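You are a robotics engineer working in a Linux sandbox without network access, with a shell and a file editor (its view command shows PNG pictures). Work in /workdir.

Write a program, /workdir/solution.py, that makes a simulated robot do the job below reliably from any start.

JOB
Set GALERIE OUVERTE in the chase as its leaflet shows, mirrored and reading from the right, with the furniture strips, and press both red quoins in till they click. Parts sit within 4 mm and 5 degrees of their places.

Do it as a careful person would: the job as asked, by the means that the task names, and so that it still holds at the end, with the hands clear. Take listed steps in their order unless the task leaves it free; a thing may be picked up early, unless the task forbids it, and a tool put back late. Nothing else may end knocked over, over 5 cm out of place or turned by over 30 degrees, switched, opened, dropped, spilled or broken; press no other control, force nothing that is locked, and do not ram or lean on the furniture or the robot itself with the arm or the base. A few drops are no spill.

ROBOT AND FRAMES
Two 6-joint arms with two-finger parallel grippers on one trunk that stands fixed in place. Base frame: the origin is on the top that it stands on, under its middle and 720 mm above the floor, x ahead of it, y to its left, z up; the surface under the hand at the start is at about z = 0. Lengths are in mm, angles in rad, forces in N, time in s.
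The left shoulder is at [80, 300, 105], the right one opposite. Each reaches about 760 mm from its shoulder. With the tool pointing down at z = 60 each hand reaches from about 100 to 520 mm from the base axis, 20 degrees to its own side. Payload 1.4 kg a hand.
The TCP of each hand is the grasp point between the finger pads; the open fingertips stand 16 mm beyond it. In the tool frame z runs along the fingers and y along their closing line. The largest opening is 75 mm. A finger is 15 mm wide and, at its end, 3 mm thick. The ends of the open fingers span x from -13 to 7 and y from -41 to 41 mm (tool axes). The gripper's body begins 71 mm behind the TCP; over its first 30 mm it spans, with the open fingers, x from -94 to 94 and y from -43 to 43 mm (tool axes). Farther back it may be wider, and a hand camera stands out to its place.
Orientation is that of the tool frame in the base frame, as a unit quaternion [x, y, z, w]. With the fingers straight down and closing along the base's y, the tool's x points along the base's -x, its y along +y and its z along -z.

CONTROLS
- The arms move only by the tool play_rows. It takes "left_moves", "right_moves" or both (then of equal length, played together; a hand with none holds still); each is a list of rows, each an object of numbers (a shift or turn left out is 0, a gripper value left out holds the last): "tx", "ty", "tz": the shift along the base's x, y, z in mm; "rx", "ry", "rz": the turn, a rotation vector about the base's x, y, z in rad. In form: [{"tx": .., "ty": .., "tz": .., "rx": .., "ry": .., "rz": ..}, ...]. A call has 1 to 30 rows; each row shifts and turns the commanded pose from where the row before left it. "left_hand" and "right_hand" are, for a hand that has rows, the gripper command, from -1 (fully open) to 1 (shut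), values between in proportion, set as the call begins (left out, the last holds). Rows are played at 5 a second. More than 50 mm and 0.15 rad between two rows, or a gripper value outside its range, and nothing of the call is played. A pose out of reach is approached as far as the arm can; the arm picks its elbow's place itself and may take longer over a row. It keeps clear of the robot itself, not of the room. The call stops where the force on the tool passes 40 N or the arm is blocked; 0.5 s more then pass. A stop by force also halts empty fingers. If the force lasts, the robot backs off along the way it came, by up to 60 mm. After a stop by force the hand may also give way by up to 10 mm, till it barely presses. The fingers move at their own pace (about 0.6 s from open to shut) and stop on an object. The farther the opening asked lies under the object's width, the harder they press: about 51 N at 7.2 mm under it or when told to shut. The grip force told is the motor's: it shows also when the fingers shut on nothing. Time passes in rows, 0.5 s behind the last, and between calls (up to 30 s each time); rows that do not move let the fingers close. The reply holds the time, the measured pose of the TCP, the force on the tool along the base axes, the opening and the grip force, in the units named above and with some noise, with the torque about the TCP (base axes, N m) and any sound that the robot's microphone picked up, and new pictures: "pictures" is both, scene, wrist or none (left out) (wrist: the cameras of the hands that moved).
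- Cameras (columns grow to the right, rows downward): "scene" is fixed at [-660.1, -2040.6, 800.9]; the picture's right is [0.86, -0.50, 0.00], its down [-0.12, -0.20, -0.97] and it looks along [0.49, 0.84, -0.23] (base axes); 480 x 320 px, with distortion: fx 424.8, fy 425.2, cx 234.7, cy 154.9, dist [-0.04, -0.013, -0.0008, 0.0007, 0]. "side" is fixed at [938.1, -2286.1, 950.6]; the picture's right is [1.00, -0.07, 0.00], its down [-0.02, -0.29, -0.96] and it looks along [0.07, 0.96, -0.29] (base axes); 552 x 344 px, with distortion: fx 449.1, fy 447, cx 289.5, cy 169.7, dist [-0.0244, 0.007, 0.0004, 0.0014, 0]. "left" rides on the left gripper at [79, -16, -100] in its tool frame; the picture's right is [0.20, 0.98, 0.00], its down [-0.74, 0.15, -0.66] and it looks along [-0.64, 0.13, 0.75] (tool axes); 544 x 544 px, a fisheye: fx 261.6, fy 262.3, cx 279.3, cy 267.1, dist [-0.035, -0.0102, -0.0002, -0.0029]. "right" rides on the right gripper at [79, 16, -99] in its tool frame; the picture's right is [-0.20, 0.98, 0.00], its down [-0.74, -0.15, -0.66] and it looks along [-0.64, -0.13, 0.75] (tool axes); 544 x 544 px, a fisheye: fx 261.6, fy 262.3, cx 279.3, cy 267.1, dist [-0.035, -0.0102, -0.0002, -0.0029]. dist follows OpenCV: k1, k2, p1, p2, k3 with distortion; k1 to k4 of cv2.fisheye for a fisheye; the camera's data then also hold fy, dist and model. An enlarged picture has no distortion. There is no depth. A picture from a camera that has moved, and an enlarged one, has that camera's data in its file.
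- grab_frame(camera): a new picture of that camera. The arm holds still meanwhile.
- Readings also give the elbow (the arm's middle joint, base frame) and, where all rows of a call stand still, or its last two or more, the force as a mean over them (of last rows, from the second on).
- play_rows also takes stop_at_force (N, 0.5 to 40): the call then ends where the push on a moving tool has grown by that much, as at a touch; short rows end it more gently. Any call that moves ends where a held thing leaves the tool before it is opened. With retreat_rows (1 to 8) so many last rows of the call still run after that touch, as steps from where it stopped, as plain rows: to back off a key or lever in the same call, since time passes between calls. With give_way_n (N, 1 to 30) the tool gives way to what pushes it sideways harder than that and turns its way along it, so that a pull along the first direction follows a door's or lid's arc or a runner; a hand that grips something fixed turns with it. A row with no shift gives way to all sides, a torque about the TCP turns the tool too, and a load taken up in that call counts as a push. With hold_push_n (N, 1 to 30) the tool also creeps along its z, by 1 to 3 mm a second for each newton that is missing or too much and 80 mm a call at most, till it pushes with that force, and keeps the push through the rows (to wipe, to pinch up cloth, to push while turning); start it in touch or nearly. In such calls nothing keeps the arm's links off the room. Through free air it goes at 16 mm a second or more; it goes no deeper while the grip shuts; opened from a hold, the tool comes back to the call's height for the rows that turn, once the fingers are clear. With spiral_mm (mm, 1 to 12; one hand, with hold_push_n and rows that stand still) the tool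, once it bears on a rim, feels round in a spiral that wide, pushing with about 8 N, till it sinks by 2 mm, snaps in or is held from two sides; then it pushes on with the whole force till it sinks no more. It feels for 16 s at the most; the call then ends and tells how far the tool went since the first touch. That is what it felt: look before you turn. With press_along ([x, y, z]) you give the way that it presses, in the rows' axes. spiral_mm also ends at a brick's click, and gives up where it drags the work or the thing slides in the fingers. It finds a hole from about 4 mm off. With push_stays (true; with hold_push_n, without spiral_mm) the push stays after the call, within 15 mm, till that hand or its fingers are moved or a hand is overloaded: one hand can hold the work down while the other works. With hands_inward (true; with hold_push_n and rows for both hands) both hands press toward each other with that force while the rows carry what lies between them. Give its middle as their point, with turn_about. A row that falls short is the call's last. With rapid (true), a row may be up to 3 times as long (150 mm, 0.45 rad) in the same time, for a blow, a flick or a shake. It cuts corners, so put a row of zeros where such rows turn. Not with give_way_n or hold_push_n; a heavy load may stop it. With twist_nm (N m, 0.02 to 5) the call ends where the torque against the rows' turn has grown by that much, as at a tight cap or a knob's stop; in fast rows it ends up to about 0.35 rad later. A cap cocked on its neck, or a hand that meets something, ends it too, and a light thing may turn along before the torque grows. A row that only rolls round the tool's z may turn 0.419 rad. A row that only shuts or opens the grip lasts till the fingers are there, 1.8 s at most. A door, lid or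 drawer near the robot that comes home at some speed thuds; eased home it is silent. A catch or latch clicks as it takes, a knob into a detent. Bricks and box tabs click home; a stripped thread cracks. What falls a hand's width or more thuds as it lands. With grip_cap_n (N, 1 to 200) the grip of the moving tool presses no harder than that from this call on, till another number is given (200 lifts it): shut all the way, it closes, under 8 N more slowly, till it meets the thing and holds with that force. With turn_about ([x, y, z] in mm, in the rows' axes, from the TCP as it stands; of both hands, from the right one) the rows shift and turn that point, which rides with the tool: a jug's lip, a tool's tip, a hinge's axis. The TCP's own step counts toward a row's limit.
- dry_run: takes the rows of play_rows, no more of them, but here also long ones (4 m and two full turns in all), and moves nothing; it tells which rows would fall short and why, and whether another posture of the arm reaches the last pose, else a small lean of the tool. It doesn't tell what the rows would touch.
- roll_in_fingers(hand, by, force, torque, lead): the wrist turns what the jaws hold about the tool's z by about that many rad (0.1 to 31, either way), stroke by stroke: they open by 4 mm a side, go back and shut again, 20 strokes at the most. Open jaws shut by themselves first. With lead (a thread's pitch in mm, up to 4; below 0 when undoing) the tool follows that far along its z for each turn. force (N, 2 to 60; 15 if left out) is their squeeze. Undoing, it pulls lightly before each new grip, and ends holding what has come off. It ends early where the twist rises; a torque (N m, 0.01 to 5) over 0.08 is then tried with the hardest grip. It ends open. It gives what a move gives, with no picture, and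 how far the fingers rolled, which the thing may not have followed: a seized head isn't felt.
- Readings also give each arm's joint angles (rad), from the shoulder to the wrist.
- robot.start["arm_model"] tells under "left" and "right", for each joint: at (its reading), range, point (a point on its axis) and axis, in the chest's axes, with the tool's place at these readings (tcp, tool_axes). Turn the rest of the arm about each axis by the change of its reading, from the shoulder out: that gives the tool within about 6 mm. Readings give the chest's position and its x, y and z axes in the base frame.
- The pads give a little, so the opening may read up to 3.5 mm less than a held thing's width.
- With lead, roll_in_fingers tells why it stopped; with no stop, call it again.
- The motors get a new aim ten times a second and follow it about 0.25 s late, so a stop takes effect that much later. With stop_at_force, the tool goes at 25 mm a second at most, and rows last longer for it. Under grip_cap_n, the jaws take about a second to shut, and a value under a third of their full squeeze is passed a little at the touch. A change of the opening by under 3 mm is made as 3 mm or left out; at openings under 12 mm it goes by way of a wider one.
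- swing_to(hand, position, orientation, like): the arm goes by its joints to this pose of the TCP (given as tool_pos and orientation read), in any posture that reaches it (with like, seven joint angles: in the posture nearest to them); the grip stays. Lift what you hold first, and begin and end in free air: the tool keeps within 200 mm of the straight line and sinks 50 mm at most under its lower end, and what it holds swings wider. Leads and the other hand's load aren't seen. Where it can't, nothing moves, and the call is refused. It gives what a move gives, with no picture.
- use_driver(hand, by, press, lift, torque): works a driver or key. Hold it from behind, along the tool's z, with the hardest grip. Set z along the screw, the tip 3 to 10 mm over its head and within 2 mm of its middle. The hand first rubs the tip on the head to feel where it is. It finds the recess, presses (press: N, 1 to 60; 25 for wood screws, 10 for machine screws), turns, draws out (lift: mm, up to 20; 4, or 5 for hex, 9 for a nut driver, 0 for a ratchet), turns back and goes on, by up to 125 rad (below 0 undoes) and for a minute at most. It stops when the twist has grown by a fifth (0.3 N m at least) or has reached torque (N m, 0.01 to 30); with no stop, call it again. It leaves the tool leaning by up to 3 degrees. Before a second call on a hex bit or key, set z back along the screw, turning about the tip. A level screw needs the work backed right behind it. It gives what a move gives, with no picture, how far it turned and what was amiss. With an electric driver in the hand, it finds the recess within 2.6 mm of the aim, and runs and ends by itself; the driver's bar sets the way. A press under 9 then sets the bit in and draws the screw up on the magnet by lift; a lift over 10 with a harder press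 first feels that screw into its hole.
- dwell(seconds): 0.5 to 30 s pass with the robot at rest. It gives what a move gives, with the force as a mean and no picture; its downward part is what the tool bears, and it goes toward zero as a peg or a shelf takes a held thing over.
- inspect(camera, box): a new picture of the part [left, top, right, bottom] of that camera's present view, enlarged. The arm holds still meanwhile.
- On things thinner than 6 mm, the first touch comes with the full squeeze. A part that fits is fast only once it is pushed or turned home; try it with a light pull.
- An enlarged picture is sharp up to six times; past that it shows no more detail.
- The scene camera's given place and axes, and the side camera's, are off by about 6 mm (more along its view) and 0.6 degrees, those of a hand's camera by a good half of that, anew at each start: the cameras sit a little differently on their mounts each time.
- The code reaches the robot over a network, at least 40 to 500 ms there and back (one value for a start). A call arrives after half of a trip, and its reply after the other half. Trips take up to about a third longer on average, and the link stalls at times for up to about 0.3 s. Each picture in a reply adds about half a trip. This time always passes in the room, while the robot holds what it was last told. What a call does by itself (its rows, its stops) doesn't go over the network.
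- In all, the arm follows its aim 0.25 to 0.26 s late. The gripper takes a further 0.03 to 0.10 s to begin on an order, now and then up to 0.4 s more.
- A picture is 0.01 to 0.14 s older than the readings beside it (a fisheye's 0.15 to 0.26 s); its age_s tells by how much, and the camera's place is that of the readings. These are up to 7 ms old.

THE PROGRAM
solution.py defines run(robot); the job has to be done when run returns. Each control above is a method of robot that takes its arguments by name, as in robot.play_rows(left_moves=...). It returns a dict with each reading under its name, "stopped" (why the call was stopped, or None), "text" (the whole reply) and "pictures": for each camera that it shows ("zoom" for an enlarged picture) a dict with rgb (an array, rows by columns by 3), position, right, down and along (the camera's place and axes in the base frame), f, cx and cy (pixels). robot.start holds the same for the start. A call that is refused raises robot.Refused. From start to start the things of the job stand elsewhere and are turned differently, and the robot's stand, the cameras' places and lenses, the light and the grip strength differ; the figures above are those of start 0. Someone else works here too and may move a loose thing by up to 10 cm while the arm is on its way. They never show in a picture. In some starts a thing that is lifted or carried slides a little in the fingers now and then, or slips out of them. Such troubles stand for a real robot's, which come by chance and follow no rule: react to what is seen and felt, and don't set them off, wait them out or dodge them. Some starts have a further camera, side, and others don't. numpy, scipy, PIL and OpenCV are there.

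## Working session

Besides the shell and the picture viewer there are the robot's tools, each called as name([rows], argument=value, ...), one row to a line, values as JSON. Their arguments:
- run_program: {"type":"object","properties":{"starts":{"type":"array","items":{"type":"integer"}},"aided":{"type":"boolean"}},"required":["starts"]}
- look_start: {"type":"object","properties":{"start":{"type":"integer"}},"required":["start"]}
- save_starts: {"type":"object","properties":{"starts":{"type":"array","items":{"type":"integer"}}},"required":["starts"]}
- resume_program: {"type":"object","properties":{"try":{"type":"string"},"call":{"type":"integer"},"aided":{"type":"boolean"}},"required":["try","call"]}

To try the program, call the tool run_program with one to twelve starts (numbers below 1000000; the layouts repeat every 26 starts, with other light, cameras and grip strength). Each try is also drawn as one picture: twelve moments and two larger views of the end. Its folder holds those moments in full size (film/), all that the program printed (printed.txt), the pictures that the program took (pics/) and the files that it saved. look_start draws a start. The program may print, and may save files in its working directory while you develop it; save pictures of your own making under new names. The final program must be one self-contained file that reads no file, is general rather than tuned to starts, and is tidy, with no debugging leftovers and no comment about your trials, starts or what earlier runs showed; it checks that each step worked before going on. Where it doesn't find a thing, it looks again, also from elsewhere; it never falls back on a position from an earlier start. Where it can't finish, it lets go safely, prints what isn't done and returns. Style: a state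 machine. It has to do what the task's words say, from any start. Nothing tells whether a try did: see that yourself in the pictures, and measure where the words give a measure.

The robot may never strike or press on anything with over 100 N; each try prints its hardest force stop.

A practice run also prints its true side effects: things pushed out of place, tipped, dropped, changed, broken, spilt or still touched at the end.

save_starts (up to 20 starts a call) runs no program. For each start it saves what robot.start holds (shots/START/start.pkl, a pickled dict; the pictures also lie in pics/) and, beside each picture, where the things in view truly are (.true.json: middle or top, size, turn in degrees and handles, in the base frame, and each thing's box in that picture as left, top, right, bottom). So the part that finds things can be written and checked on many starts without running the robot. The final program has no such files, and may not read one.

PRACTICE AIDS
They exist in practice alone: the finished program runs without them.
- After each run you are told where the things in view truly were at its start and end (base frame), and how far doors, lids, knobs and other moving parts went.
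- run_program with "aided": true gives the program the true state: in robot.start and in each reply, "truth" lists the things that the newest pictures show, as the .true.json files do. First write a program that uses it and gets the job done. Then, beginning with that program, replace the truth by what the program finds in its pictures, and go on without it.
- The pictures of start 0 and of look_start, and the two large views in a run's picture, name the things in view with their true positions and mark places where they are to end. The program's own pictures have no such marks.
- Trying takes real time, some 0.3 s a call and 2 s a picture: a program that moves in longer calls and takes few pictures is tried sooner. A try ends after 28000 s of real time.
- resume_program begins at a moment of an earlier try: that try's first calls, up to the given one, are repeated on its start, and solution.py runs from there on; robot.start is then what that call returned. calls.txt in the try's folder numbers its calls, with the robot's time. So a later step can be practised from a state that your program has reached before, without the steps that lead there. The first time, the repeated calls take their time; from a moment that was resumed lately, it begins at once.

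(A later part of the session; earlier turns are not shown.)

```bash
cd /workdir/dev; cat p2_vision.py p2b_detect.py
```

```text
# ---------------------------------------------------------------------------- pictures

TIP = 16.0
# Sections of a finger: height in the tool's z, its span in x, and its thickness in front.
FINGER = ((TIP, -5.9, 6.2, 2.6), (-10.0, -26.2, 6.2, 7.2), (-35.0, -43.0, 7.5, 20.0),
          (-56.0, -52.0, 9.0, 33.0), (-72.0, -52.0, 12.0, 33.0))
PALM = np.array([(x, y, z) for x in (-55, 14) for y in (-70, -20, 20, 70) for z in (-69, -100, -150)])


def finger_corners(section, side, opening):
    height, back, front, thickness = section
    return [(x, side * (opening / 2 + y), height)
            for x, y in ((back, 0), (front, 0), (front, thickness), (back, 2.6))]


def camera_pose(picture):
    axes = np.array([picture["right"], picture["down"], picture["along"]]).T
    return pose(picture["position"], Rotation.from_matrix(axes).as_matrix())


def tone(rgb):
    """Brightness, redness and greenness on a log scale, where a colour cast is only an offset."""
    red, green, blue = np.moveaxis(np.log(np.maximum(rgb, 0) + 10.0), -1, 0)
    return np.stack([(red + green + blue) / 3, red - blue, green - (red + blue) / 2], axis=-1)


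PALETTE_TONE = tone(PALETTE)
# How the scatter of an edge's change in brightness, redness and greenness grows with each of them.
EDGE_SCATTER = np.array([(0.45, 0.25, 0.06), (0.12, 0.42, 0.12), (0.1, 0.1, 0.4)])


def square_grid(centre, count, cell):
    steps = np.arange(-count, count + 1) * cell
    return centre + np.stack(np.meshgrid(steps, steps, 0, indexing="ij"), axis=-1)[:, :, 0]


class View:
    """A hand camera's fisheye picture, with the camera's pose in the board's frame."""

    def __init__(self, picture, camera, mount, opening):
        self.picture, self.pose = picture, camera
        self.rgb = picture["rgb"].astype(np.float32)
        self.focal = np.array([picture["f"], picture["fy"]])
        self.middle = np.array([picture["cx"], picture["cy"]])
        self.lens = picture["dist"]
        self.clear = self._clear_pixels(mount, opening)
        self.rgb *= self._white_balance()

    @property
    def eye(self):
        return self.pose[:3, 3]

    def _bend(self, angle):
        k, square = self.lens, angle * angle
        return 1 + square * (k[0] + square * (k[1] + square * (k[2] + square * k[3])))

    def pixels_of(self, local):
        radius = np.hypot(local[:, 0], local[:, 1]) + 1e-9
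        angle = np.minimum(np.arctan2(radius, local[:, 2]), 1.3)
        scale = angle * self._bend(angle) / radius
        return local[:, :2] * scale[:, None] * self.focal + self.middle

    def project(self, points):
        return self.pixels_of(apply(inverse(self.pose), points))

    def rays(self, pixels):
        plane = (pixels - self.middle) / self.focal
        angle = radius = np.hypot(plane[:, 0], plane[:, 1]) + 1e-9
        for _ in range(6):
            angle = radius / self._bend(np.minimum(angle, 1.3))
        return np.c_[plane * (np.sin(angle) / radius)[:, None], np.cos(angle)] @ self.pose[:3, :3].T

    def _clear_pixels(self, mount, opening):
        """Marks the pixels that show the room, and not the hand or the lens's dark rim."""
        rows, columns = self.rgb.shape[:2]
        clear = np.zeros((rows, columns), np.uint8)
        cv2.circle(clear, tuple(int(v) for v in np.round(self.middle)), min(rows, columns) // 2 - 6, 1, -1)
        clear[:3], clear[-3:], clear[:, :3], clear[:, -3:] = 0, 0, 0, 0
        solids = [finger_corners(a, side, opening) + finger_corners(b, side, opening)
                  for side in (-1, 1) for a, b in zip(FINGER, FINGER[1:])]
        for solid in solids + [PALM]:
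            hull = cv2.convexHull(np.round(self.pixels_of(apply(inverse(mount), solid))).astype(np.int32))
            cv2.fillConvexPoly(clear, hull, 0)
        return cv2.erode(clear, np.ones((7, 7), np.uint8))

    def _white_balance(self):
        """Gains for the three channels that give the board its usual colour."""
        pixels = self.project(square_grid((*self.eye[:2], BOARD_TOP), 50, 5.0).reshape(-1, 3))
        colours = self.colours_at(pixels[None])[0, self.is_clear(pixels)]
        usual = seen = PALETTE[MATERIAL["board"]]
        for share in (1.0, 0.7, 0.5, 0.5):
            alike = np.all(np.abs(tone(colours) - tone(seen)) < share * np.array([0.9, 0.4, 0.2]), axis=1)
            if alike.sum() > 100:
                seen = np.median(colours[alike], axis=0)
        return usual / seen

    def is_clear(self, pixels):
        cell = np.round(np.clip(pixels, 0, np.array(self.clear.shape[::-1]) - 1)).astype(int)
        return self.clear[cell[..., 1], cell[..., 0]] > 0

    def colours_at(self, pixels):
        pixels = pixels.astype(np.float32)
        return cv2.remap(self.rgb, pixels[..., 0], pixels[..., 1], cv2.INTER_LINEAR)


def mount_by_fingers(view, mount, opening):
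    """The camera's pose on the tool, shifted until the fingers' outline lies on their picture."""
    lines = []
    for side in (-1, 1):
        tip, middle, root = (np.array(finger_corners(section, side, opening)) for section in FINGER[:3])
        outline = [root[0], middle[0], tip[0], tip[1], tip[2], middle[2]][::side]
        spacings = (4.0, 2.5, 2.0, 0.25, 1.5)[::side]
        lines += [points_along(a, b, spacing, 0.4) for a, b, spacing in zip(outline, outline[1:], spacings)]
    points, tangents = (np.vstack(column) for column in zip(*lines))
    local = apply(inverse(mount), points)
    along = view.pixels_of(local + 0.3 * tangents @ mount[:3, :3]) - view.pixels_of(local)
    normals = along[:, ::-1] * (1, -1) / np.linalg.norm(along, axis=1)[:, None]
    shift = np.zeros(3)
    for span, step, width in ((10.0, 1.0, 1.5), (1.2, 0.2, 0.8)):
        steps = np.arange(-span, span + 0.01, step)
        shifts = shift + np.stack(np.meshgrid(steps, steps, 1.5 * steps), axis=-1).reshape(-1, 3)
        pixels = view.pixels_of((local + shifts[:, None]).reshape(-1, 3)).reshape(len(shifts), -1, 2)
        outside, inside = (view.colours_at(pixels + k * width * normals).max(axis=2) for k in (1, -1))
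        shift = shifts[np.minimum(outside - inside, 70).sum(axis=1).argmax()]
    return mount @ pose(-shift)


def expected_edges(view, things, wanted):
    """The visible edge points of the wanted things, with the change of tone across each."""
    owner = np.concatenate([np.full(len(thing.points), index) for index, thing in enumerate(wanted)])
    lengthwise = np.concatenate([np.abs(thing.tangents[:, 1]) > 0.7 for thing in wanted])
    points, tangents = (np.vstack(column) for column in zip(*(thing.edges_from(view.eye) for thing in wanted)))
    pixels = view.project(points)
    along = view.project(points + 0.5 * tangents) - pixels
    stretch = np.linalg.norm(along, axis=1) + 1e-9
    normals = along[:, ::-1] * (1, -1) / stretch[:, None]
    keep = view.is_clear(pixels) & (stretch > 0.15)
    owner, lengthwise, points, pixels, normals, stretch = (
        a[keep] for a in (owner, lengthwise, points, pixels, normals, stretch))
    offset = points - view.eye
    reach = np.linalg.norm(offset, axis=1)
    rays = [offset / reach[:, None]] + [view.rays(pixels + s * normals) for s in (-0.3, 0.3, -1.6, 1.6, -3.6, 3.6)]
    distance, _, colour = (a.reshape(7, -1) for a in cast(things, view.eye, np.vstack(rays)))
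    at, beside, beyond = colour[1:3], colour[3:5], colour[5:]
    change = PALETTE_TONE[beside[1]] - PALETTE_TONE[beside[0]]
    contrast = np.linalg.norm(change / (0.3, 0.12, 0.08), axis=1)
    keep = (distance[0] > reach - 0.7) & (contrast > 1.1) & (at[0] != at[1]) & np.all(at // 2 == beside // 2, axis=0)
    edge_on = np.any((at % 2 == 1) & (at // 2 != MATERIAL["ink"] // 2) & (at != beyond), axis=0)
    weight = np.minimum(stretch * 2.5, 1.0) * np.minimum(contrast / 3, 1.0) * np.where(edge_on, 0.25, 1.0)
    return tuple(a[keep] for a in (owner, lengthwise, points, pixels, normals, change, weight))


def find_edges(view, pixels, normals, change, radius, count=3):
    """Searches along each normal for steps of the expected kind; gives their offsets and merits."""
    offsets = np.arange(-radius - 2, radius + 2.01, 0.5)
    line = pixels[:, None] + offsets[None, :, None] * normals[:, None]
    side = normals[:, None, ::-1] * (0.8, -0.8)
    profile = sum(view.colours_at(line + k * side) for k in (-1, 0, 1)) / 3
    tones = tone(profile)
    seen = tones[:, 8:] - tones[:, :-8]
    spread = (0.25, 0.07, 0.05) + np.abs(change) @ EDGE_SCATTER
    direction = change / spread ** 2
    response = np.einsum("nsk,nk->ns", seen, direction) / np.einsum("nk,nk->n", change, direction)[:, None]
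    mismatch = (((seen - change[:, None]) / spread[:, None]) ** 2).sum(axis=2)
    per_channel = direction @ np.array([(1 / 3, 1 / 3, 1 / 3), (1, 0, -1), (-0.5, 1, -0.5)])
    slope = (profile[:, 6:-2] + profile[:, 5:-3] - profile[:, 3:-5] - profile[:, 2:-6])
    step = profile[:, 8:] - profile[:, :-8]
    axis = step + 0.5 * step * (per_channel[:, None] * step > 0)
    sharp = np.einsum("nsk,nsk->ns", slope, axis) / (np.linalg.norm(axis, axis=2) + 1e-6)
    before, here, after = sharp[:, :-2], sharp[:, 1:-1], sharp[:, 2:]
    peak = (here >= before) & (here > after) & (response[:, 1:-1] > 0.3) & view.is_clear(line[:, 5:-5])
    merit = peak * np.minimum(response[:, 1:-1], 1.0) / (1 + mismatch[:, 1:-1] / 4)
    place = offsets[5:-5] + 0.25 * (before - after) / np.minimum(before - 2 * here + after, -1e-6)
    best = np.argsort(-merit, axis=1)[:, :count]
    return np.take_along_axis(place, best, axis=1), np.take_along_axis(merit, best, axis=1)


class Found(NamedTuple):
    """How many of a thing's edge points are in sight, and the share of them that the picture shows:
    of all, and of the lengthwise or the crosswise ones, whichever is less."""
    sight: float = 0.0
    share: float = 0.0
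    both_ways: float = 0.0


def fit(view, things, spreads, radii=(10, 6, 3, 2)):
    """Moves the view and the things in spreads so that the things' edges meet those in the picture.

    spreads gives, for the view and for each thing that is to be used, how far it may be off in
    x, y, z and about these axes (0 for what is known).  Gives what was found of each thing.
    """
    used = [thing for thing in things if thing in spreads]
    movers = [view] + used
    starts = [mover.pose for mover in movers]
    stiffness = 1 / np.maximum(np.concatenate([spreads[mover] for mover in movers]), 1e-6) ** 2
    for radius in radii:
        owner, lengthwise, points, pixels, normals, change, weight = expected_edges(view, things, used)
        if len(owner) < 5:
            return {thing: Found() for thing in used}
        owner = owner + 1
        place, merit = find_edges(view, pixels, normals, change, radius)
        frames = np.array([mover.pose for mover in movers])[owner]
        local = np.einsum("nji,nj->ni", frames[:, :3, :3], points - frames[:, :3, 3])
        rows = np.arange(len(owner))
        for scale in np.geomspace(0.6 * radius, max(0.25 * radius, 0.6), 4):
            frames = np.array([mover.pose for mover in movers])[owner]
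            lever = np.einsum("nij,nj->ni", frames[:, :3, :3], local)
            points = lever + frames[:, :3, 3]
            now = view.project(points)
            gaps = place - np.einsum("nk,nk->n", now - pixels, normals)[:, None]
            liking = merit / (1 + (gaps / scale) ** 2) ** 2
            choice = liking.argmax(axis=1)
            gap, trust = gaps[rows, choice], liking[rows, choice] * weight / scale ** 2
            pull = np.stack([np.einsum("nk,nk->n", view.project(points + 0.1 * axis) - now, normals) * 10
                             for axis in np.eye(3)], axis=1)
            jacobian = np.zeros((len(owner), len(movers), 6))
            jacobian[:, 0] = -np.c_[pull, np.cross(points - view.eye, pull)]
            jacobian[rows, owner] = np.c_[pull, np.cross(lever, pull)]
            jacobian = jacobian.reshape(len(owner), -1)
            drift = np.concatenate([difference(mover.pose, start) for mover, start in zip(movers, starts)])
            step = np.linalg.solve((jacobian.T * trust) @ jacobian + np.diag(stiffness),
                                   jacobian.T @ (trust * gap) - stiffness * drift)
            for mover, part in zip(movers, step.reshape(-1, 6)):
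                mover.pose = nudged(mover.pose, part)
    found = (np.abs(gap) < 1.0) & (merit[rows, choice] > 0.15)
    sight, hits = (np.bincount(2 * owner + lengthwise, amount, 2 * len(movers)).reshape(-1, 2)
                   for amount in (weight, weight * found))
    shares = hits.sum(axis=1) / np.maximum(sight.sum(axis=1), 1e-6)
    both_ways = ((hits + 4 * shares[:, None]) / (sight + 4)).min(axis=1)
    return dict(zip(used, map(Found, sight.sum(axis=1)[1:], shares[1:], both_ways[1:])))


# ---------------------------------------------------------------------------- finding things

MODELS = {kind: Thing(kind) for kind in ("board", "chase", *LETTER_WIDTH, *BAR_SIZE)}
TWO_WAYS_ALIKE = ("board", "O", "I", *BAR_SIZE)
HALF_TURN = turn(np.pi * UP)
SHARP_RANGE = 340.0
# How far a pose may be off in x, y, z and about these axes.
KNOWN = np.zeros(6)
GRIPPED = np.array([0.4, 0.4, 0.4, 0.006, 0.006, 0.006])
RESTING = np.array([0.7, 0.7, 0.0, 0.0, 0.0, 0.012])
SLID = np.array([4.0, 4.0, 0.0, 0.0, 0.0, 0.1])
LEANING = np.array([4.0, 4.0, 0.5, 0.15, 0.15, 0.1])
TUMBLED = np.array([5.0, 5.0, 5.0, 0.15, 0.15, 0.15])
CAMERA = np.array([3.0, 3.0, 3.0, 0.02, 0.02, 0.02])


class Patch:
    """A square of a picture as seen from above, with how much better each colour of the palette
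    explains each of its cells than the known things do."""

    def __init__(self, view, things, centre, radius, cell):
        self.eye, self.cell = view.eye, cell
        self.points = square_grid(centre, int(radius / cell), cell)
        shape = self.points.shape[:2]
        self.rays = (self.points - self.eye) / np.linalg.norm(self.points - self.eye, axis=2, keepdims=True)
        pixels = view.project(self.points.reshape(-1, 3)).reshape(*shape, 2)
        errors = (tone(view.colours_at(pixels)) - PALETTE_TONE[:, None, None]) / (0.33, 0.11, 0.06)
        self.known = cast(things, self.eye, self.rays.reshape(-1, 3))[2].reshape(shape)
        # Where nothing is known there may be anything, so a colour that doesn't fit counts less there.
        most = np.where(self.known == MATERIAL["table"], 5, 12)
        misfit = np.minimum((errors ** 2).sum(axis=3), most).astype(np.float32)
        self.gains = (np.take_along_axis(misfit, self.known[None], axis=0) - misfit) * view.is_clear(pixels)

    def match(self, thing, reach):
        """Shifts a thing from the patch's middle to where it gains most; gives the gain and the thing."""
        border = int(reach / self.cell)
        rays = self.rays[border:-border, border:-border]
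        distance, colour = (a.reshape(rays.shape[:2]) for a in thing.hit(self.eye, rays.reshape(-1, 3)))
        scores = sum(cv2.matchTemplate(self.gains[index], np.float32((colour == index) & (distance < np.inf)),
                                       cv2.TM_CCORR) for index in np.unique(colour[distance < np.inf]))
        shift = (np.array(np.unravel_index(scores.argmax(), scores.shape)) - border) * self.cell
        return scores.max() * self.cell ** 2, thing.at(pose((*shift, 0)) @ thing.pose)


def best_matches(view, things, candidates, reach):
    """Tries candidates that stand at one spot; gives (gain, thing) pairs, the best first."""
    size = max(length(thing.size) for thing in candidates)
    patch = Patch(view, things, candidates[0].centre, size / 2 + 15 + reach, max(1.5, size / 100))
    return sorted((patch.match(thing, reach) for thing in candidates), key=lambda pair: -pair[0])


def search(view, things, kinds, foot, reach):
    """The few things of these kinds, standing near foot, that best explain the picture, with their gains."""
    step = np.pi / (12 if kinds[0] in LETTER_WIDTH else 24)
    candidates = [MODELS[kind].at(flat(*foot, yaw)) for kind in kinds
                  for yaw in np.arange(-np.pi / 2, (0.5 if kind in TWO_WAYS_ALIKE else 1.5) * np.pi - 0.01, step)]
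    matches, results = best_matches(view, things, candidates, reach), []
    for gain, thing in matches:
        if len(results) == 4 or (results and gain < 0.7 * matches[0][0]):
            break
        if not any(is_alike(thing, other) for _, other in results):
            for angle, near in ((step / 2, reach / 2), (step / 5, reach / 4)):
                turned = [thing.at(nudged(thing.pose, np.r_[np.zeros(5), k * angle])) for k in (0, -1, 1)]
                gain, thing = best_matches(view, things, turned, max(near, 3))[0]
            results.append((gain, thing))
    return results


def search_fallen(view, things, kind, centre, reach):
    """The few poses, of any attitude, in which a part near centre best explains the picture."""
    if "strip" in kind:
        ups, yaws = [(0, slope, 1) for slope in np.arange(-0.45, 0.5, 0.15)], np.arange(24) * np.pi / 24
    else:
        ups = [up for up in itertools.product(range(-2, 3), repeat=3) if np.abs(up).max() == 2]
        yaws = np.arange(16) * np.pi / 8
    candidates = [MODELS[kind].centred(turn(yaw * UP) @ raising(up), centre) for up in ups for yaw in yaws]
    results = []
    for gain, thing in best_matches(view, things, candidates, reach):
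        if len(results) == 6:
            break
        if not any(is_alike(thing, other) for _, other in results):
            for angle in (0.5 * yaws[1], 0.25 * yaws[1], 0.15 * yaws[1]):
                steps = angle * np.r_[[np.zeros(3)], np.eye(3), -np.eye(3)]
                turned = [thing.centred(turn(step) @ thing.pose, thing.centre) for step in steps]
                gain, thing = best_matches(view, things, turned, 4)[0]
            results.append((gain, thing))
    return results


def is_alike(thing, other):
    """Tells whether two things are of one kind and face about the same way."""
    ways = (thing.pose, thing.pose @ HALF_TURN) if thing.kind in TWO_WAYS_ALIKE else (thing.pose,)
    return thing.kind == other.kind and any(length(difference(way, other.pose)[3:]) < 0.5 for way in ways)


def corners_in_sight(view, thing):
    corners = thing.corners().reshape(4, 2, 3).mean(axis=1)
    return view.is_clear(view.project(corners)) & (np.linalg.norm(corners - view.eye, axis=1) < 1.3 * SHARP_RANGE)


def camera_over_board(view):
    """The camera's pose in the board's own frame, or None unless a corner of the board shows."""
    as_read, outcomes = view.pose, [(0.8, None)]
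    for tilt in ((0, 0), (0, 0.09), (0, -0.09), (0.09, 0), (-0.09, 0)):
        view.pose = nudged(as_read, np.r_[0, 0, 0, tilt, 0])
        _, board = search(view, [], ["board"], (*view.eye[:2], 0), 450)[0]
        spreads = {view: np.array([0, 0, 8, 0.07, 0.07, 0]), board: 5 * SLID}
        found = fit(view, [board], spreads, (30, 20, 12, 8, 5, 3, 2))[board]
        if found.sight > 50 and corners_in_sight(view, board).any():
            outcomes.append((found.both_ways, inverse(board.pose) @ view.pose))
    return max(outcomes, key=lambda outcome: outcome[0])[1]


def strange_spots(view, things, anywhere=False):
    """The points and the area of each patch that the known things don't explain, on the bare board
    and the chase or anywhere."""
    patch = Patch(view, things, (*view.eye[:2], BOARD_TOP + 10), 270, 3.0)
    bare = np.isin(patch.known, (MATERIAL["board"], MATERIAL["iron"]))
    near = np.linalg.norm(patch.points - view.eye, axis=2) < SHARP_RANGE
    odd = np.uint8((patch.gains[MATERIAL["wood"]:].max(axis=0) > (4 if anywhere else 5)) & (bare | anywhere) & near)
    odd = cv2.morphologyEx(cv2.morphologyEx(odd, cv2.MORPH_OPEN, np.ones((2, 2))), cv2.MORPH_CLOSE, np.ones((3, 3)))
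    count, labels = cv2.connectedComponents(odd)
    blobs = sorted((patch.points[labels == label] for label in range(1, count)), key=len, reverse=True)
    return [(blob, len(blob) * patch.cell ** 2) for blob in blobs if len(blob) > 30]


def height_under(things, point):
    return 200.0 - cast(things, np.array([*point[:2], 200.0]), np.array([[0.0, 0.0, -1.0]]))[0][0]


def best_fit(view, things, thing, guesses, enough=0.7):
    """Fits a thing from each guess of its pose, spread and handicap until one suits well; keeps the best."""
    outcomes = []
    for start, spread, handicap in guesses:
        thing.pose = start
        found = fit(view, things + [thing], {view: KNOWN, thing: spread}, (9, 6, 3, 2))[thing]
        outcomes.append(((found.share + found.both_ways) / 2 - handicap, found, thing.pose))
        if outcomes[-1][0] > enough:
            break
    _, found, thing.pose = max(outcomes, key=lambda outcome: outcome[0])
    return found


def flat_or_leaning(view, thing):
    """Guesses for a thing that looks as if it stood flat at its place, but may lean on something."""
    to_eye = (view.eye - thing.centre) / (view.eye - thing.centre)[2]
    leaning = [(pose(lift * to_eye) @ thing.pose, LEANING, handicap) for lift, handicap in ((1.5, 0.1), (7, 0.2))]
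    return [(thing.pose, SLID, 0)] + leaning * (thing.kind != "chase")


def lying_or_tumbled(view, things, thing):
    """Guesses for a fallen thing: on a face on what is under it, or just as it looks."""
    to_eye = (view.eye - thing.centre) / (view.eye - thing.centre)[2]
    level = thing.centred(laid_flat(thing.pose), thing.centre)
    lift = height_under(things, thing.centre) - level.foot[2]
    return [(pose(lift * to_eye) @ level.pose, SLID, 0.1), (thing.pose, TUMBLED, 0.15)]


def identify(view, things, foot, families, fallen=(), least_gain=1.5):
    """The thing that stands near foot, by its colours and its edges, or None if none shows clearly.

    families gives lists of kinds of like size, each with how far its middle may lie from foot.
    fallen gives further candidates, as search_fallen does.
    """
    results = [(gain, thing, flat_or_leaning(view, thing))
               for kinds, reach in families for gain, thing in search(view, things, kinds, foot, reach)]
    results += [(gain, thing, lying_or_tumbled(view, things, thing)) for gain, thing in fallen]
    best_gain, rated = max(gain for gain, _, _ in results), []
    for gain, thing, guesses in results:
        if gain > max(0.5 * best_gain, least_gain * thing.size[0] * thing.size[1]):
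            found = best_fit(view, things, thing, guesses)
            rated.append((gain * found.share, found, thing))
    merit, found, thing = max(rated, key=lambda rating: rating[0], default=(0.0, Found(), None))
    if found.sight < 25 or found.both_ways < 0.5:
        return None
    has_rival = any(rating > 0.9 * merit and not is_alike(thing, other) for rating, _, other in rated)
    return None if has_rival and thing.is_letter and not quarters_of(thing.pose) else thing


# ---------------------------------------------------------------------------- the scene

# Kinds of like size, and how far their middle may lie from that of the patch that shows of them.
PART_FAMILIES = ((list(LETTER_WIDTH), 18), (["quoin"], 18), (["short strip"], 50), (["long strip"], 80))


def overlap(outline, other):
    hulls = [cv2.convexHull(np.float32(points[:, :2])) for points in (outline, other)]
    return cv2.intersectConvexConvex(*hulls)[0]


class Scene:
    """What is known of the board, the chase, the loose parts and the parts that are set."""

    def __init__(self, board):
        self.board, self.chase, self.loose, self.set = board, None, [], []
        self.chase_was, self.unexplained = None, []

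    @property
    def things(self):
        return [self.board] + self.loose + ([self.chase] + self.set if self.chase else [])

    def without(self, thing):
        return [other for other in self.things if other is not thing]

    def locate(self, view, held):
        """Fits the view and the things in it; gives what fit gives, or None if they don't agree."""
        starts = {mover: mover.pose for mover in self.things + [view]}
        outcomes = []
        for doubt, radii in ((1, (12, 9, 6, 4, 2)), (3, (28, 18, 12, 9, 6, 4, 2))):
            spreads = {**dict.fromkeys(self.things, RESTING), self.board: KNOWN, view: doubt * CAMERA}
            found = fit(view, self.things + held, spreads, radii)
            agreed = sum(sight * share for sight, share, _ in found.values() if share > 0.55)
            outcomes.append((agreed, found, {mover: mover.pose for mover in starts}))
            for mover, start in starts.items():
                mover.pose = start
            if agreed > 0.7 * sum(each.sight for each in found.values()):
                break
        agreed, found, poses = max(outcomes, key=lambda outcome: outcome[0])
        if agreed < 50:
            return None
        view.pose = poses[view]
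        for thing, (sight, share, _) in found.items():
            if sight > 15 and share > 0.5 and length(thing.centre - view.eye) < SHARP_RANGE:
                thing.pose = poses[thing]
        return found

    def may_be_there(self, view, held, part):
        """Tells whether the colours at a part's place look more like the part than like its absence."""
        return best_matches(view, self.without(part) + held, [part], 3)[0][0] > 0.5 * part.size[0] * part.size[1]

    def forget_missing(self, view, held, found):
        """Drops the chase and the loose parts that are not where they were."""
        def is_amiss(thing, sight, share):
            is_near = length(thing.centre - view.eye) < SHARP_RANGE
            return is_near and found[thing].sight > sight and found[thing].both_ways < share
        self.loose = [part for part in self.loose
                      if not is_amiss(part, 30, 0.35) or self.may_be_there(view, held, part)]
        if self.chase and is_amiss(self.chase, 200, 0.25):
            self.chase, self.chase_was = None, self.chase.pose

    def fallen_at(self, view, spot, kind):
        """How a part that has fallen on the known things may lie, if it is what shows at a spot."""
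        ray = (spot - view.eye) / length(spot - view.eye)
        centre = view.eye + ray * (cast(self.things, view.eye, ray[None])[0][0] + 14 / ray[2])
        reach = next(reach for kinds, reach in PART_FAMILIES if kind in kinds)
        return search_fallen(view, self.things, kind, centre, reach)

    def discover(self, view, held, lost=None):
        """Adds the things that show whole in the view and are not yet known.

        lost is a kind of part that is also sought off the board, on other things and fallen over.
        """
        for points, area in strange_spots(view, self.things + held, bool(lost)):
            spot = points.mean(axis=0)
            is_known = any(length((spot - part.centre)[:2]) < 12 for part in self.loose + self.set)
            if (is_known and not lost) or apply(inverse(self.board.pose), spot)[0] > BOARD_SIZE[0] / 2:
                continue
            foot = (*spot[:2], height_under(self.things, spot))
            if area < 7000:
                fallen = self.fallen_at(view, spot, lost) if lost else []
                part = identify(view, self.things + held, foot, PART_FAMILIES, fallen, 2.0 if lost else 1.5)
                if part and corners_in_sight(view, part).all() and not any(map(part.fills, self.set)):
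                    self.add(part)
                    lost = None if part.kind == lost else lost
            elif not self.chase:
                chase = identify(view, self.things + held, foot, [(["chase"], 120)])
                if chase and corners_in_sight(view, chase).sum() >= 2:
                    self.chase = chase
                    for part in self.set:
                        part.pose = chase.pose @ inverse(self.chase_was) @ part.pose
        hidden_rim = square_grid(0, 1, 20.0).reshape(-1, 1, 3)
        self.unexplained = [np.vstack(points + hidden_rim) for points, _ in strange_spots(view, self.things + held)]

    def add(self, part):
        """Takes in a part, in place of any that was thought to stand there."""
        self.loose = [other for other in self.loose if not part.fills(other)] + [part]

    def forget(self, part):
        self.loose = [other for other in self.loose if other is not part]

    def is_free(self, outline, but=None):
        """Tells whether the board is bare within an outline, but for one thing."""
        taken = [thing.corners() for thing in self.without(but)[1:]] + self.unexplained
        return not any(overlap(outline, other) > 0 for other in taken)

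    def is_clear(self, points, but):
        """Tells whether points keep off the table, the leaflets behind the board and all things but one."""
        x, _, z = apply(inverse(self.board.pose), points).T
        if np.any((z < 0) | (x > LEAFLET_FOOT + LEAFLET_SLOPE * z)):
            return False
        return not any(thing.holds(points).any() for thing in self.without(but))
```

```bash
cd /workdir/dev; cat p3_arm.py; sed -n 1,300p p4_job.py
```

```text
# ---------------------------------------------------------------------------- the arms

DOWN = turn((0, np.pi, 0))
ROW_KEYS = ("tx", "ty", "tz", "rx", "ry", "rz")
FULL_OPENING = 75.0
MOST_SAG = 25.0     # a tool that ends farther from its command is held back by something


def shifted(matrix, x=0.0, y=0.0, z=0.0):
    return pose((x, y, z)) @ matrix


def between(start, end, share):
    """A tool pose on the straight way from start to end, whose yaw never passes half a turn."""
    yaws = np.array([yaw_of(start), yaw_of(end)])
    leans = [difference(turn((0, 0, -yaw)) @ tool, DOWN)[3:] for yaw, tool in zip(yaws, (start, end))]
    weights = np.array([1 - share, share])
    position = weights @ (start[:3, 3], end[:3, 3])
    return flat(*position, weights @ yaws) @ turn(weights @ leans) @ DOWN


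class Arm:
    """An arm that is moved by its tool's true pose.

    How far the readings are off that pose is learnt from the hand camera's pictures, as offsets
    of the joints, the base and the tool.
    """

    def __init__(self, robot, side):
        self.robot, self.side = robot, side
        model = robot.start["arm_model"][side]
        self.real_joints = np.flatnonzero(np.any(model["axis"], axis=1))
        self.rest, self.limits, pivots, axes = (np.array(model[key], float)[self.real_joints]
                                                for key in ("at", "range", "point", "axis"))
        chest = pose(robot.start["chest position"], np.array(robot.start["chest axes"]).T)
        self.pivots = apply(chest, pivots)
        self.axes = axes @ chest[:3, :3].T / np.linalg.norm(axes, axis=1)[:, None]
        self.rest_tool = chest @ pose(model["tcp"], Rotation.from_matrix(np.array(model["tool_axes"]).T).as_matrix())
        self.has_clicked, self.unreached = False, []
        self.take(robot.start)
        self.unlearn()
        self.aim, self.unsure_of_aim = self.read, 0.3
        self.held, self.grip, self.width = None, None, 0.0
        self.given_mount = inverse(self.read) @ camera_pose(robot.start["pictures"][side])
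        self.mount, self.mounts = self.given_mount, []
        self.view_in(robot.start["pictures"][side])

    def take(self, reply):
        rotation = Rotation.from_quat(reply[self.side + "_orientation"]).as_matrix()
        self.read = pose(reply[self.side + "_tool_pos"], rotation)
        self.joints = np.array(reply[self.side + "_joint angles"])[self.real_joints]
        self.opening = reply[self.side + "_grip_width"]
        self.force = np.array(reply[self.side + "_contact_force"])
        self.has_clicked |= any(sound in str(reply.get("heard")) for sound in ("snap", "click"))
        self.reply = reply

    def has_lost_hold(self):
        return self.held is not None and self.opening < self.width - 5

    def view_in(self, picture):
        """The view in a new picture.  The first few with open fingers also tell where the camera sits."""
        if self.opening > FULL_OPENING - 1 and len(self.mounts) < 5:
            view = View(picture, self.tool @ self.mount, self.mount, self.opening)
            self.mounts.append(mount_by_fingers(view, self.given_mount, self.opening)[:3, 3])
            self.mount = pose(np.median(self.mounts, axis=0), self.given_mount[:3, :3])
        return View(picture, self.tool @ self.mount, self.mount, self.opening)

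    # ---- kinematics

    def forward(self, joints):
        """The tool's pose at these joint angles, and how it moves with each of them."""
        frame, lines = np.eye(4), []
        turns = Rotation.from_rotvec(self.axes * (joints - self.rest)[:, None]).as_matrix()
        for pivot, axis, rotation in zip(self.pivots, self.axes, turns):
            lines.append((apply(frame, pivot), frame[:3, :3] @ axis))
            frame = frame @ pose(pivot - rotation @ pivot, rotation)
        tool = frame @ self.rest_tool
        pivots, axes = np.array(lines).transpose(1, 0, 2)
        return tool, np.c_[np.cross(axes, tool[:3, 3] - pivots), axes].T

    def joints_for(self, tool):
        """The joint angles for this reading of the tool's pose, or None beyond the arm's length."""
        joints, heading = self.rest.copy(), np.arctan2(*(tool[:3, 3] - self.pivots[0])[1::-1])
        joints[[0, 5]] = self.axes[[0, 5], 2] * (heading, yaw_of(tool) - heading)
        for _ in range(15):
            reached, jacobian = self.forward(joints)
            step = np.linalg.lstsq(jacobian, difference(tool, reached), rcond=None)[0]
            joints = joints + step / max(1.0, np.abs(step).max() / 0.4)
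            if np.abs(step).max() < 1e-3:
                return joints
        return None

    def reaches(self, tool, margin=0.04):
        joints = self.joints_for(self.reading_for(tool)) if abs(yaw_of(tool)) < 2.85 else None
        return joints is not None and np.all(np.abs(joints - self.limits.mean(axis=1))
                                             < np.ptp(self.limits, axis=1) / 2 - margin)

    def is_hindered(self, tool):
        """Tells whether the hand would meet the arm's own foot, or has fallen short of a like pose before."""
        foot = apply(inverse(tool), (*self.pivots[0, :2], tool[2, 3] + 80))
        return (length(np.maximum(np.abs(foot[:2]) - (100, 45), 0)) < 48
                or any(length(difference(tool, other) * (1, 1, 0.5, 60, 60, 60)) < 12 for other in self.unreached))

    # ---- readings and truth

    def _influence(self, joints):
        tool, jacobian = self.forward(joints)
        of_base = np.eye(6)
        of_base[:3, 3:] = np.cross(np.eye(3), tool[:3, 3] - self.pivots[0]).T
        return np.c_[jacobian, jacobian * jacobian[2] / 300, jacobian * (joints - self.rest),
                     of_base, np.kron(np.eye(2), tool[:3, :3])]

    def error_at(self, joints):
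        nearness = np.exp(-np.sum((joints - self.seen_at) ** 2) / 0.5)
        return self._influence(joints) @ self.offsets + nearness * self.remainder

    def unlearn(self):
        spread = np.r_[[0.03] * 6, [0.012] * 6, [0.004] * 6, 8, 8, 5, 0.01, 0.01, 0.02, 2, 2, 2, 0.01, 0.01, 0.01]
        self.offsets, self.doubt = np.zeros(len(spread)), np.diag(spread ** 2)
        self.seen_at, self.remainder = self.joints, np.zeros(6)

    def learn(self, tool):
        """Takes in where a picture has shown the tool to be."""
        error, influence = difference(tool, self.read), self._influence(self.joints)
        noise = np.diag(np.array([0.8, 0.8, 0.6, 0.007, 0.007, 0.007]) ** 2)
        gain = np.linalg.solve(influence @ self.doubt @ influence.T + noise, influence @ self.doubt).T
        self.offsets = self.offsets + gain @ (error - influence @ self.offsets)
        self.doubt = self.doubt - gain @ influence @ self.doubt
        self.seen_at, self.remainder = self.joints, error - influence @ self.offsets

    @property
    def tool(self):
        return nudged(self.read, self.error_at(self.joints))

    def reading_for(self, tool):
        reading = tool
        for _ in range(2):
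            joints = self.joints_for(reading)
            reading = nudged(tool, -self.error_at(self.joints if joints is None else joints))
        return reading

    # ---- moving

    def play(self, aims, opening=None, **options):
        """Plays one row for each commanded pose; tells whether they all ran."""
        for first in range(0, len(aims), 30):
            batch = aims[first:first + 30]
            rows = [dict(zip(ROW_KEYS, difference(aim, before).tolist()))
                    for before, aim in zip([self.aim] + batch, batch)]
            if opening is not None:
                options[self.side + "_hand"] = float(np.clip(1 - 2 * opening / FULL_OPENING, -1, 1))
            self.take(self.robot.play_rows(**{self.side + "_moves": rows}, **options))
            if self.held is not None:
                self.held.pose = self.tool @ self.grip
            if self.reply["stopped"] or "out of reach" in self.reply["text"]:
                self.aim, self.unsure_of_aim = self.read, 1.0
                return False
            self.aim = batch[-1]
        return True

    def move(self, tool, pace=40.0, opening=None, **options):
        """Goes straight to a pose, by at most about pace mm a row, and slows down toward its end."""
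        start, goal = self.aim, self.reading_for(tool)
        way = [between(start, goal, share) for share in np.linspace(0, 1, 9)]
        steps = np.array([difference(after, before) for before, after in zip(way, way[1:])])
        rows = np.maximum(np.linalg.norm(steps[:, :3], axis=1) / pace, np.linalg.norm(steps[:, 3:], axis=1) / 0.135)
        count = max(int(np.ceil(rows.max() * len(steps))), 1)
        shares = np.minimum(np.r_[np.arange(1, count), count - 0.3, count, count] / count, 1)
        return self.play([between(start, goal, share) for share in shares], opening, **options)

    def fly(self, tool, pace=40.0, opening=None):
        """A move through free air, after which the distance to the command is the arm's sag.

        Where a joint comes to its end on the way, the move goes on from as far as the arm has got.
        """
        for _ in range(30):
            before = self.read
            if self.move(tool, pace, opening):
                break
            if self.reply["stopped"] or length(difference(self.read, before) * (1, 1, 1, 100, 100, 100)) < 4:
                return False
        else:
            return False
        sag = difference(self.read, self.aim)
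        if length(sag[:3]) > MOST_SAG:
            return False
        self.aim = nudged(self.aim, self.unsure_of_aim * sag)
        self.unsure_of_aim = max(self.unsure_of_aim / (1 + self.unsure_of_aim), 0.12)
        return True

    def settle(self, tool, tolerance):
        """Makes up for the joints' friction by commanding a little beyond the pose, along the axes that need it."""
        goal, most = self.reading_for(tool), np.array([7, 7, 7, 0.03, 0.03, 0.03])
        tolerance = np.r_[tolerance, 0.012, 0.012, 0.012]
        for share in (1.0, 0.7, 0.7, 0.7, 0.7):
            missing = difference(tool, self.tool)
            if np.all(np.abs(missing) < tolerance):
                break
            missing[np.abs(missing) < 0.4 * tolerance] = 0
            beyond = np.clip(difference(self.aim, goal) + share * missing, -most, most)
            if not self.play([nudged(goal, beyond)] * 2):
                return False
        return True

    def set_fingers(self, opening):
        return self.play([self.aim], opening)


# ---------------------------------------------------------------------------- the forme

LETTER_GAP = 0.27


@dataclass(eq=False)
class Slot:
    """A part's place in the chase's frame.

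    The part is lowered a little off its place, shoved against its neighbour while it is held, and
    pushed home once the finger on its far side is out.  Where it only just fits, it is shoved at
    the entry height, over the rim and with its leading edge tilted down, and lowered afterwards.
    slack is the sum of the small gaps between it and the start of its line.
    """
    kind: str
    place: np.ndarray
    shove: np.ndarray
    push: np.ndarray
    entry: float = 0.0
    tilt: float = 0.0
    slack: float = 0.0
    part: Thing = None
    checked: bool = False
    rechecks: int = 0
    fixes: int = 0
    presses: int = 0
    clicked: bool = False

    @property
    def rest_height(self):
        return BOARD_TOP + FLOOR + QUOIN_PROUD * (self.kind == "quoin")


def forme():
    """The slots in the leaflet's order, each line reading from the right."""
    thickness, short_length, _ = BAR_SIZE["short strip"]
    far, right = HOLLOW[0] / 2, thickness - HOLLOW[1] / 2
    slots = [Slot("short strip", flat(far - short_length / 2, right - thickness / 2, FLOOR, np.pi / 2),
                  AHEAD, RIGHTWARD)]
    for word in ("GALERIE", "OUVERTE"):
        edge = right
        for count, letter in enumerate(word, 1):
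            edge += LETTER_GAP + LETTER_WIDTH[letter]
            place = flat(far - LETTER_DEPTH / 2, edge - LETTER_WIDTH[letter] / 2, FLOOR)
            slots.append(Slot(letter, place, RIGHTWARD, AHEAD, slack=count * LETTER_GAP))
        slots[-1].entry = 15.0
        far -= LETTER_DEPTH + thickness
        slots.append(Slot("long strip", flat(far + thickness / 2, right + BAR_SIZE["long strip"][1] / 2, FLOOR),
                          RIGHTWARD, AHEAD, entry=12.5, tilt=0.05))
    return slots + [Slot("quoin", flat(far - BAR_SIZE["quoin"][0] / 2, seat, FLOOR), AHEAD, np.zeros(3),
                         entry=13.5, tilt=0.08) for seat in SEATS]


# ---------------------------------------------------------------------------- routes

TRAVEL_HEIGHT = 72.0    # of the empty tool
CARRY_HEIGHT = 48.0     # of a carried part's underside
HOVER = 34.0            # of the tool over where it grips or lets go
PARKED = {"left": flat(300, 310, 90, -0.8) @ DOWN, "right": flat(290, -270, 90, 1.0) @ DOWN}
DOMAIN = {"left": (-40.0, np.inf), "right": (-np.inf, 110.0)}      # in y, clear of the other hand
MOST_LEAN = (-0.7, 0.55)    # of the hand about its closing line, with the camera down and up
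FINGER_ROOT = (-50.0, -94.0, 9.0, 33.0)
BODY = np.array([(x, y, -68 if x < 30 else -85) for x in np.linspace(-94, 100, 12) for y in range(-60, 61, 15)])


@dataclass
class Route:
    """A way to move a part: hold is the tool's pose in the part's frame.  The goal lies in the
    chase's frame if the route ends in the part's slot, and else in the board's."""
    arm: Arm
    part: Thing
    hold: np.ndarray
    opening: float
    goal: np.ndarray
    into_chase: bool


def at_height(matrix, height):
    return shifted(matrix, z=height - matrix[2, 3])


def hover_over(part, place, hold):
    """The tool's pose for a hold, drawn back upward in the plane of the fingers till they clear the part."""
    tool, top = place @ hold, part.at(place).corners()[:, 2].max()
    way = UP - tool[2, 1] * tool[:3, 1]
    return pose(max(HOVER, top + TIP + 14 - tool[2, 3]) * way / way[2]) @ tool


def lie_of(part):
    """The pose that a part is taken to have: flat on one of its faces, unless it leans well off that."""
    level = laid_flat(part.pose)
    return part.pose if length(difference(level, part.pose)[3:]) > 0.3 else part.centred(level, part.centre).pose


def width_held(part, hold):
    return np.abs(hold[:3, 1]) @ part.size


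def setting_holds(part):
    """The ways to hold a part for setting it.  In the chase there is room for the fingers on two sides only."""
    yaws = (0.0, np.pi) if part.kind == "quoin" else (np.pi / 2, -np.pi / 2)
    clear_of_neighbour = max(0.0, 10.5 - part.size[1] / 2)
    tips = (5.0, 8.0) if "strip" in part.kind else (7.0, 11.0) if part.is_letter else (8.5, 11.5)
    return [flat(0, clear_of_neighbour, height + TIP, yaw) @ DOWN for height in tips for yaw in yaws]


def passing_holds(part, place):
    """The ways to hold a part that lies at a place in any attitude, the plainest first."""
    axes = (0,) if "strip" in part.kind else (1, 0, 2) if part.kind == "quoin" else (0, 1, 2)
    offsets = (0, 35, -35) if "strip" in part.kind else (0,)
    up = place[2, :3]
    for height, lean, offset, axis, sign in itertools.product((5, 11, 17), (0, 0.35, -0.35, MOST_LEAN[1]),
                                                              offsets, axes, (-1, 1)):
        closing = sign * np.eye(3)[axis]
        if abs(closing @ up) < 0.6:
            down = (closing @ up * closing - up) / length(np.cross(closing, up))
            depth = 0.5 / np.abs(down / part.size).max()
            tip = height + 9 * abs(lean)
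            if tip < 2 * depth - 4:
                frame = pose((0, offset, part.size[2] / 2), np.c_[np.cross(closing, down), closing, down])
                yield frame @ pose((depth - tip) * UP) @ turn((0, lean, 0)) @ pose(-TIP * UP)


def ways_down(hold):
    """The attitudes in which a part that is held so can be let go, the most upright first.

    Where the hand can't lean far enough to lay it flat, it is stood on an edge, from which it
    drops on to the face.
    """
    for up in (UP, RIGHTWARD, -RIGHTWARD, AHEAD, -AHEAD, -UP):
        lean = np.arctan2(up @ hold[:3, 0], -up @ hold[:3, 2])
        allowed = np.clip(lean, *MOST_LEAN)
        if abs(up @ hold[:3, 1]) < 0.5 and abs(lean - allowed) < 0.4:
            yield raising(hold[:3, :3] @ (np.sin(allowed), 0, -np.cos(allowed)))


def hand_points(opening, margin):
    """Points all over both fingers, grown by a margin, and on the hand's body, in the tool's frame."""
    sections = np.r_[np.linspace(*FINGER[:2], 10), np.linspace(FINGER[1], FINGER_ROOT, 8)]
    fingers = [(x, side * (opening / 2 + y), height + margin) for height, back, front, thickness in sections
               for x in np.linspace(back - margin, front + margin, 8)
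               for y in (0, thickness + margin) for side in (-1, 1)]
    return np.r_[fingers, BODY]


def opening_for(scene, part, place, hold):
    """An opening with which the hand gets down to a part at a place, or None."""
    for room, margin in ((22, 3.0), (14, 2.0), (9, 1.0), (6, 0.0)):
        opening = min(width_held(part, hold) + room, FULL_OPENING)
        if scene.is_clear(apply(place @ hold, hand_points(opening, margin)), part):
            return opening
    return None


def access(scene, arm, part, place, hold, margin=0.025):
    """As opening_for, if the arm also reaches the hold and the air above it, this far from its joints' limits."""
    tool, (low, high) = place @ hold, DOMAIN[arm.side]
    way = (tool, shifted(hover_over(part, place, hold), z=2))
    is_reached = low < tool[1, 3] < high and all(not arm.is_hindered(at) and arm.reaches(at, margin) for at in way)
    return opening_for(scene, part, place, hold) if is_reached else None


def setting_route(scene, arm, part, place, slot, margin=0.025):
    """The route that takes a part from a place straight to its slot, or None."""
    goals = (slot.place, slot.place @ HALF_TURN) if part.kind == "short strip" else (slot.place,)
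    for hold, goal in itertools.product(setting_holds(part), goals if tilt_of(place) < 0.1 else ()):
        faces_well = abs(yaw_of(goal @ hold) - np.pi / 4) < 1
        opening = faces_well and access(scene, arm, part, place, hold, margin)
        if opening and arm.reaches(hover_over(part, scene.chase.pose @ goal, hold), 0.025):
            return Route(arm, part, hold, opening, goal, True)
    return None


def moves_left(scene, arms, part, place, slot, margin):
    """How many moves over the board a part at a place needs at most before it can be set."""
    quarters = quarters_of(place)
    if not quarters:
        return 0 if setting_route(scene, arms["right"], part, place, slot, margin) else 1
    righting = [hold for hold in passing_holds(part, place) if quarters_of(next(ways_down(hold), place)) < quarters]
    is_ready = any(access(scene, arm, part, place, hold, margin) for hold in righting for arm in arms.values())
    return 2 * quarters + (not is_ready)


def free_places(scene, part, attitude, toward):
    """Places on the board with room around a part in an attitude, those on its way to a pose first."""
    spots = apply(scene.board.pose, square_grid(BOARD_TOP * UP, 15, 25.0).reshape(-1, 3))
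    yaws = np.arange(-4, 4) * np.pi / 4
    distances = np.linalg.norm(spots - part.centre, axis=1) + 1.3 * np.linalg.norm(spots - toward[:3, 3], axis=1)
    turning = np.abs(wrap(yaws - yaw_of(toward))) + 0.5 * np.abs(wrap(yaws - yaw_of(part.pose)))
    for index in np.argsort(distances[:, None] + 60 * turning, axis=None):
        stand_in = part.stood(turn(yaws[index % len(yaws)] * UP) @ attitude, spots[index // len(yaws)])
        on_board = apply(inverse(scene.board.pose), stand_in.corners(12))[:, :2]
        if np.all(np.abs(on_board) < scene.board.size[:2] / 2) and scene.is_free(stand_in.corners(22), part):
            yield stand_in.pose


def come_to_rest(part):
    """The pose in which a part that is let go over the board ends."""
    return part.stood(laid_flat(part.pose), (*part.centre[:2], BOARD_TOP)).pose


def passing_route(scene, arms, part, slot):
    """A route to a free place from which a part is nearer to being set, or None."""
    now, toward = lie_of(part), scene.chase.pose @ slot.place
    left = moves_left(scene, arms, part, now, slot, 0.025)
    for hold, arm in itertools.product(passing_holds(part, now), arms.values()):
        attitude = next(ways_down(hold), None)
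        is_useful = attitude is not None and 2 * quarters_of(attitude) < left
        opening = is_useful and access(scene, arm, part, now, hold)
        for place in free_places(scene, part, attitude, toward) if opening else []:
            if (access(scene, arm, part, place, hold, 0.075)
                    and moves_left(scene, arms, part, come_to_rest(part.at(place)), slot, 0.075) < left):
                return Route(arm, part, hold, opening, place, False)
    return None


def route_for(scene, arms, part, slot):
    """A route that brings a part to its slot, else one that brings it nearer, or None."""
    return setting_route(scene, arms["right"], part, lie_of(part), slot) or passing_route(scene, arms, part, slot)


# ---------------------------------------------------------------------------- the job

BACK_OFF, GAP, BEYOND = 4.0, 8.5, 3.5
MOST_TRIES = 24     # at one slot, counting detours and troubles
MOST_FIXES = 10     # pushes and new settings of one part
MOST_RECHECKS = 3
MOST_PRESSES = 4
# Ways in which a held part may have slid: along the tool's x and z, and about its y.
SLIDES = ((0, 0, 0), (0, 5, 0), (0, 10, 0), (7, 0, 0), (-7, 0, 0),
          (0, 0, 0.2), (0, 0, -0.2), (0, 3, 0.4), (0, 3, -0.4))
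BOARD_VIEWS = ((280, 310), (280, 390), (350, 310), (240, 310), (380, 400), (300, 220))     # ahead and outward
# For each round of views over the board: their shift ahead and outward, and their yaw.
SURVEYS = ((0, 0, 0.0), (0, 40, 0.7), (0, -40, -0.7), (0, 0, 1.3), (-70, 70, -0.3), (-70, -40, 1.0))


class Trouble(Exception):
    """A step has not gone as it should, and the job has to recover."""


class State(enum.Enum):
    FIND_BOARD = enum.auto()
    SURVEY = enum.auto()
    CHOOSE = enum.auto()
    PICK = enum.auto()
    PUT_ASIDE = enum.auto()
    SET = enum.auto()
    CHECK = enum.auto()
    PUSH = enum.auto()
    INSPECT = enum.auto()
    PRESS = enum.auto()
    RECOVER = enum.auto()
    FINISH = enum.auto()
    DONE = enum.auto()


class Job:
    """The state machine: each state is the method of its name, and returns the next state."""

    def __init__(self, robot):
        self.robot = robot
        self.arms = {side: Arm(robot, side) for side in ("right", "left")}
        self.arm = self.arms["right"]
        self.scene = None
        self.slots, self.amiss = forme(), []
        self.slot = self.route = None
        self.tried_places, self.doubts_forme = [], False
        self.tries = self.board_searches = self.surveys = self.unclear_looks = 0

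    def step(self, state):
        if self.tries >= MOST_TRIES:
            state = State.FINISH
        try:
            return getattr(self, state.name.lower())()
        except (Trouble, self.robot.Refused) as trouble:
            print(f"{state.name}: {trouble}")
            self.tries += 1
            self.doubts_forme |= state is State.SET
            if state is State.FINISH:
                return State.FINISH if self.tries < MOST_TRIES + 6 else State.DONE
            return State.RECOVER if self.scene else State.FINISH

    # ---- moving

    def use(self, arm):
        """Makes an arm the working one, with the other out of its way."""
        for other in self.arms.values():
            if other is not arm and length(difference(other.tool, PARKED[other.side])[:3]) > 30:
                self.arm = other
                self.travel(PARKED[other.side])
        self.arm = arm

    def expect(self, ran, tool=None):
        """Makes sure that a move has run to its end with the hold kept, and notes a pose that it fell short of."""
        arm = self.arm
        if arm.has_lost_hold():
            raise Trouble(f"the {arm.held.kind} has slipped out of the fingers")
        if not ran:
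            if tool is not None and "out of reach" in arm.reply["text"]:
                arm.unreached.append(tool)
```

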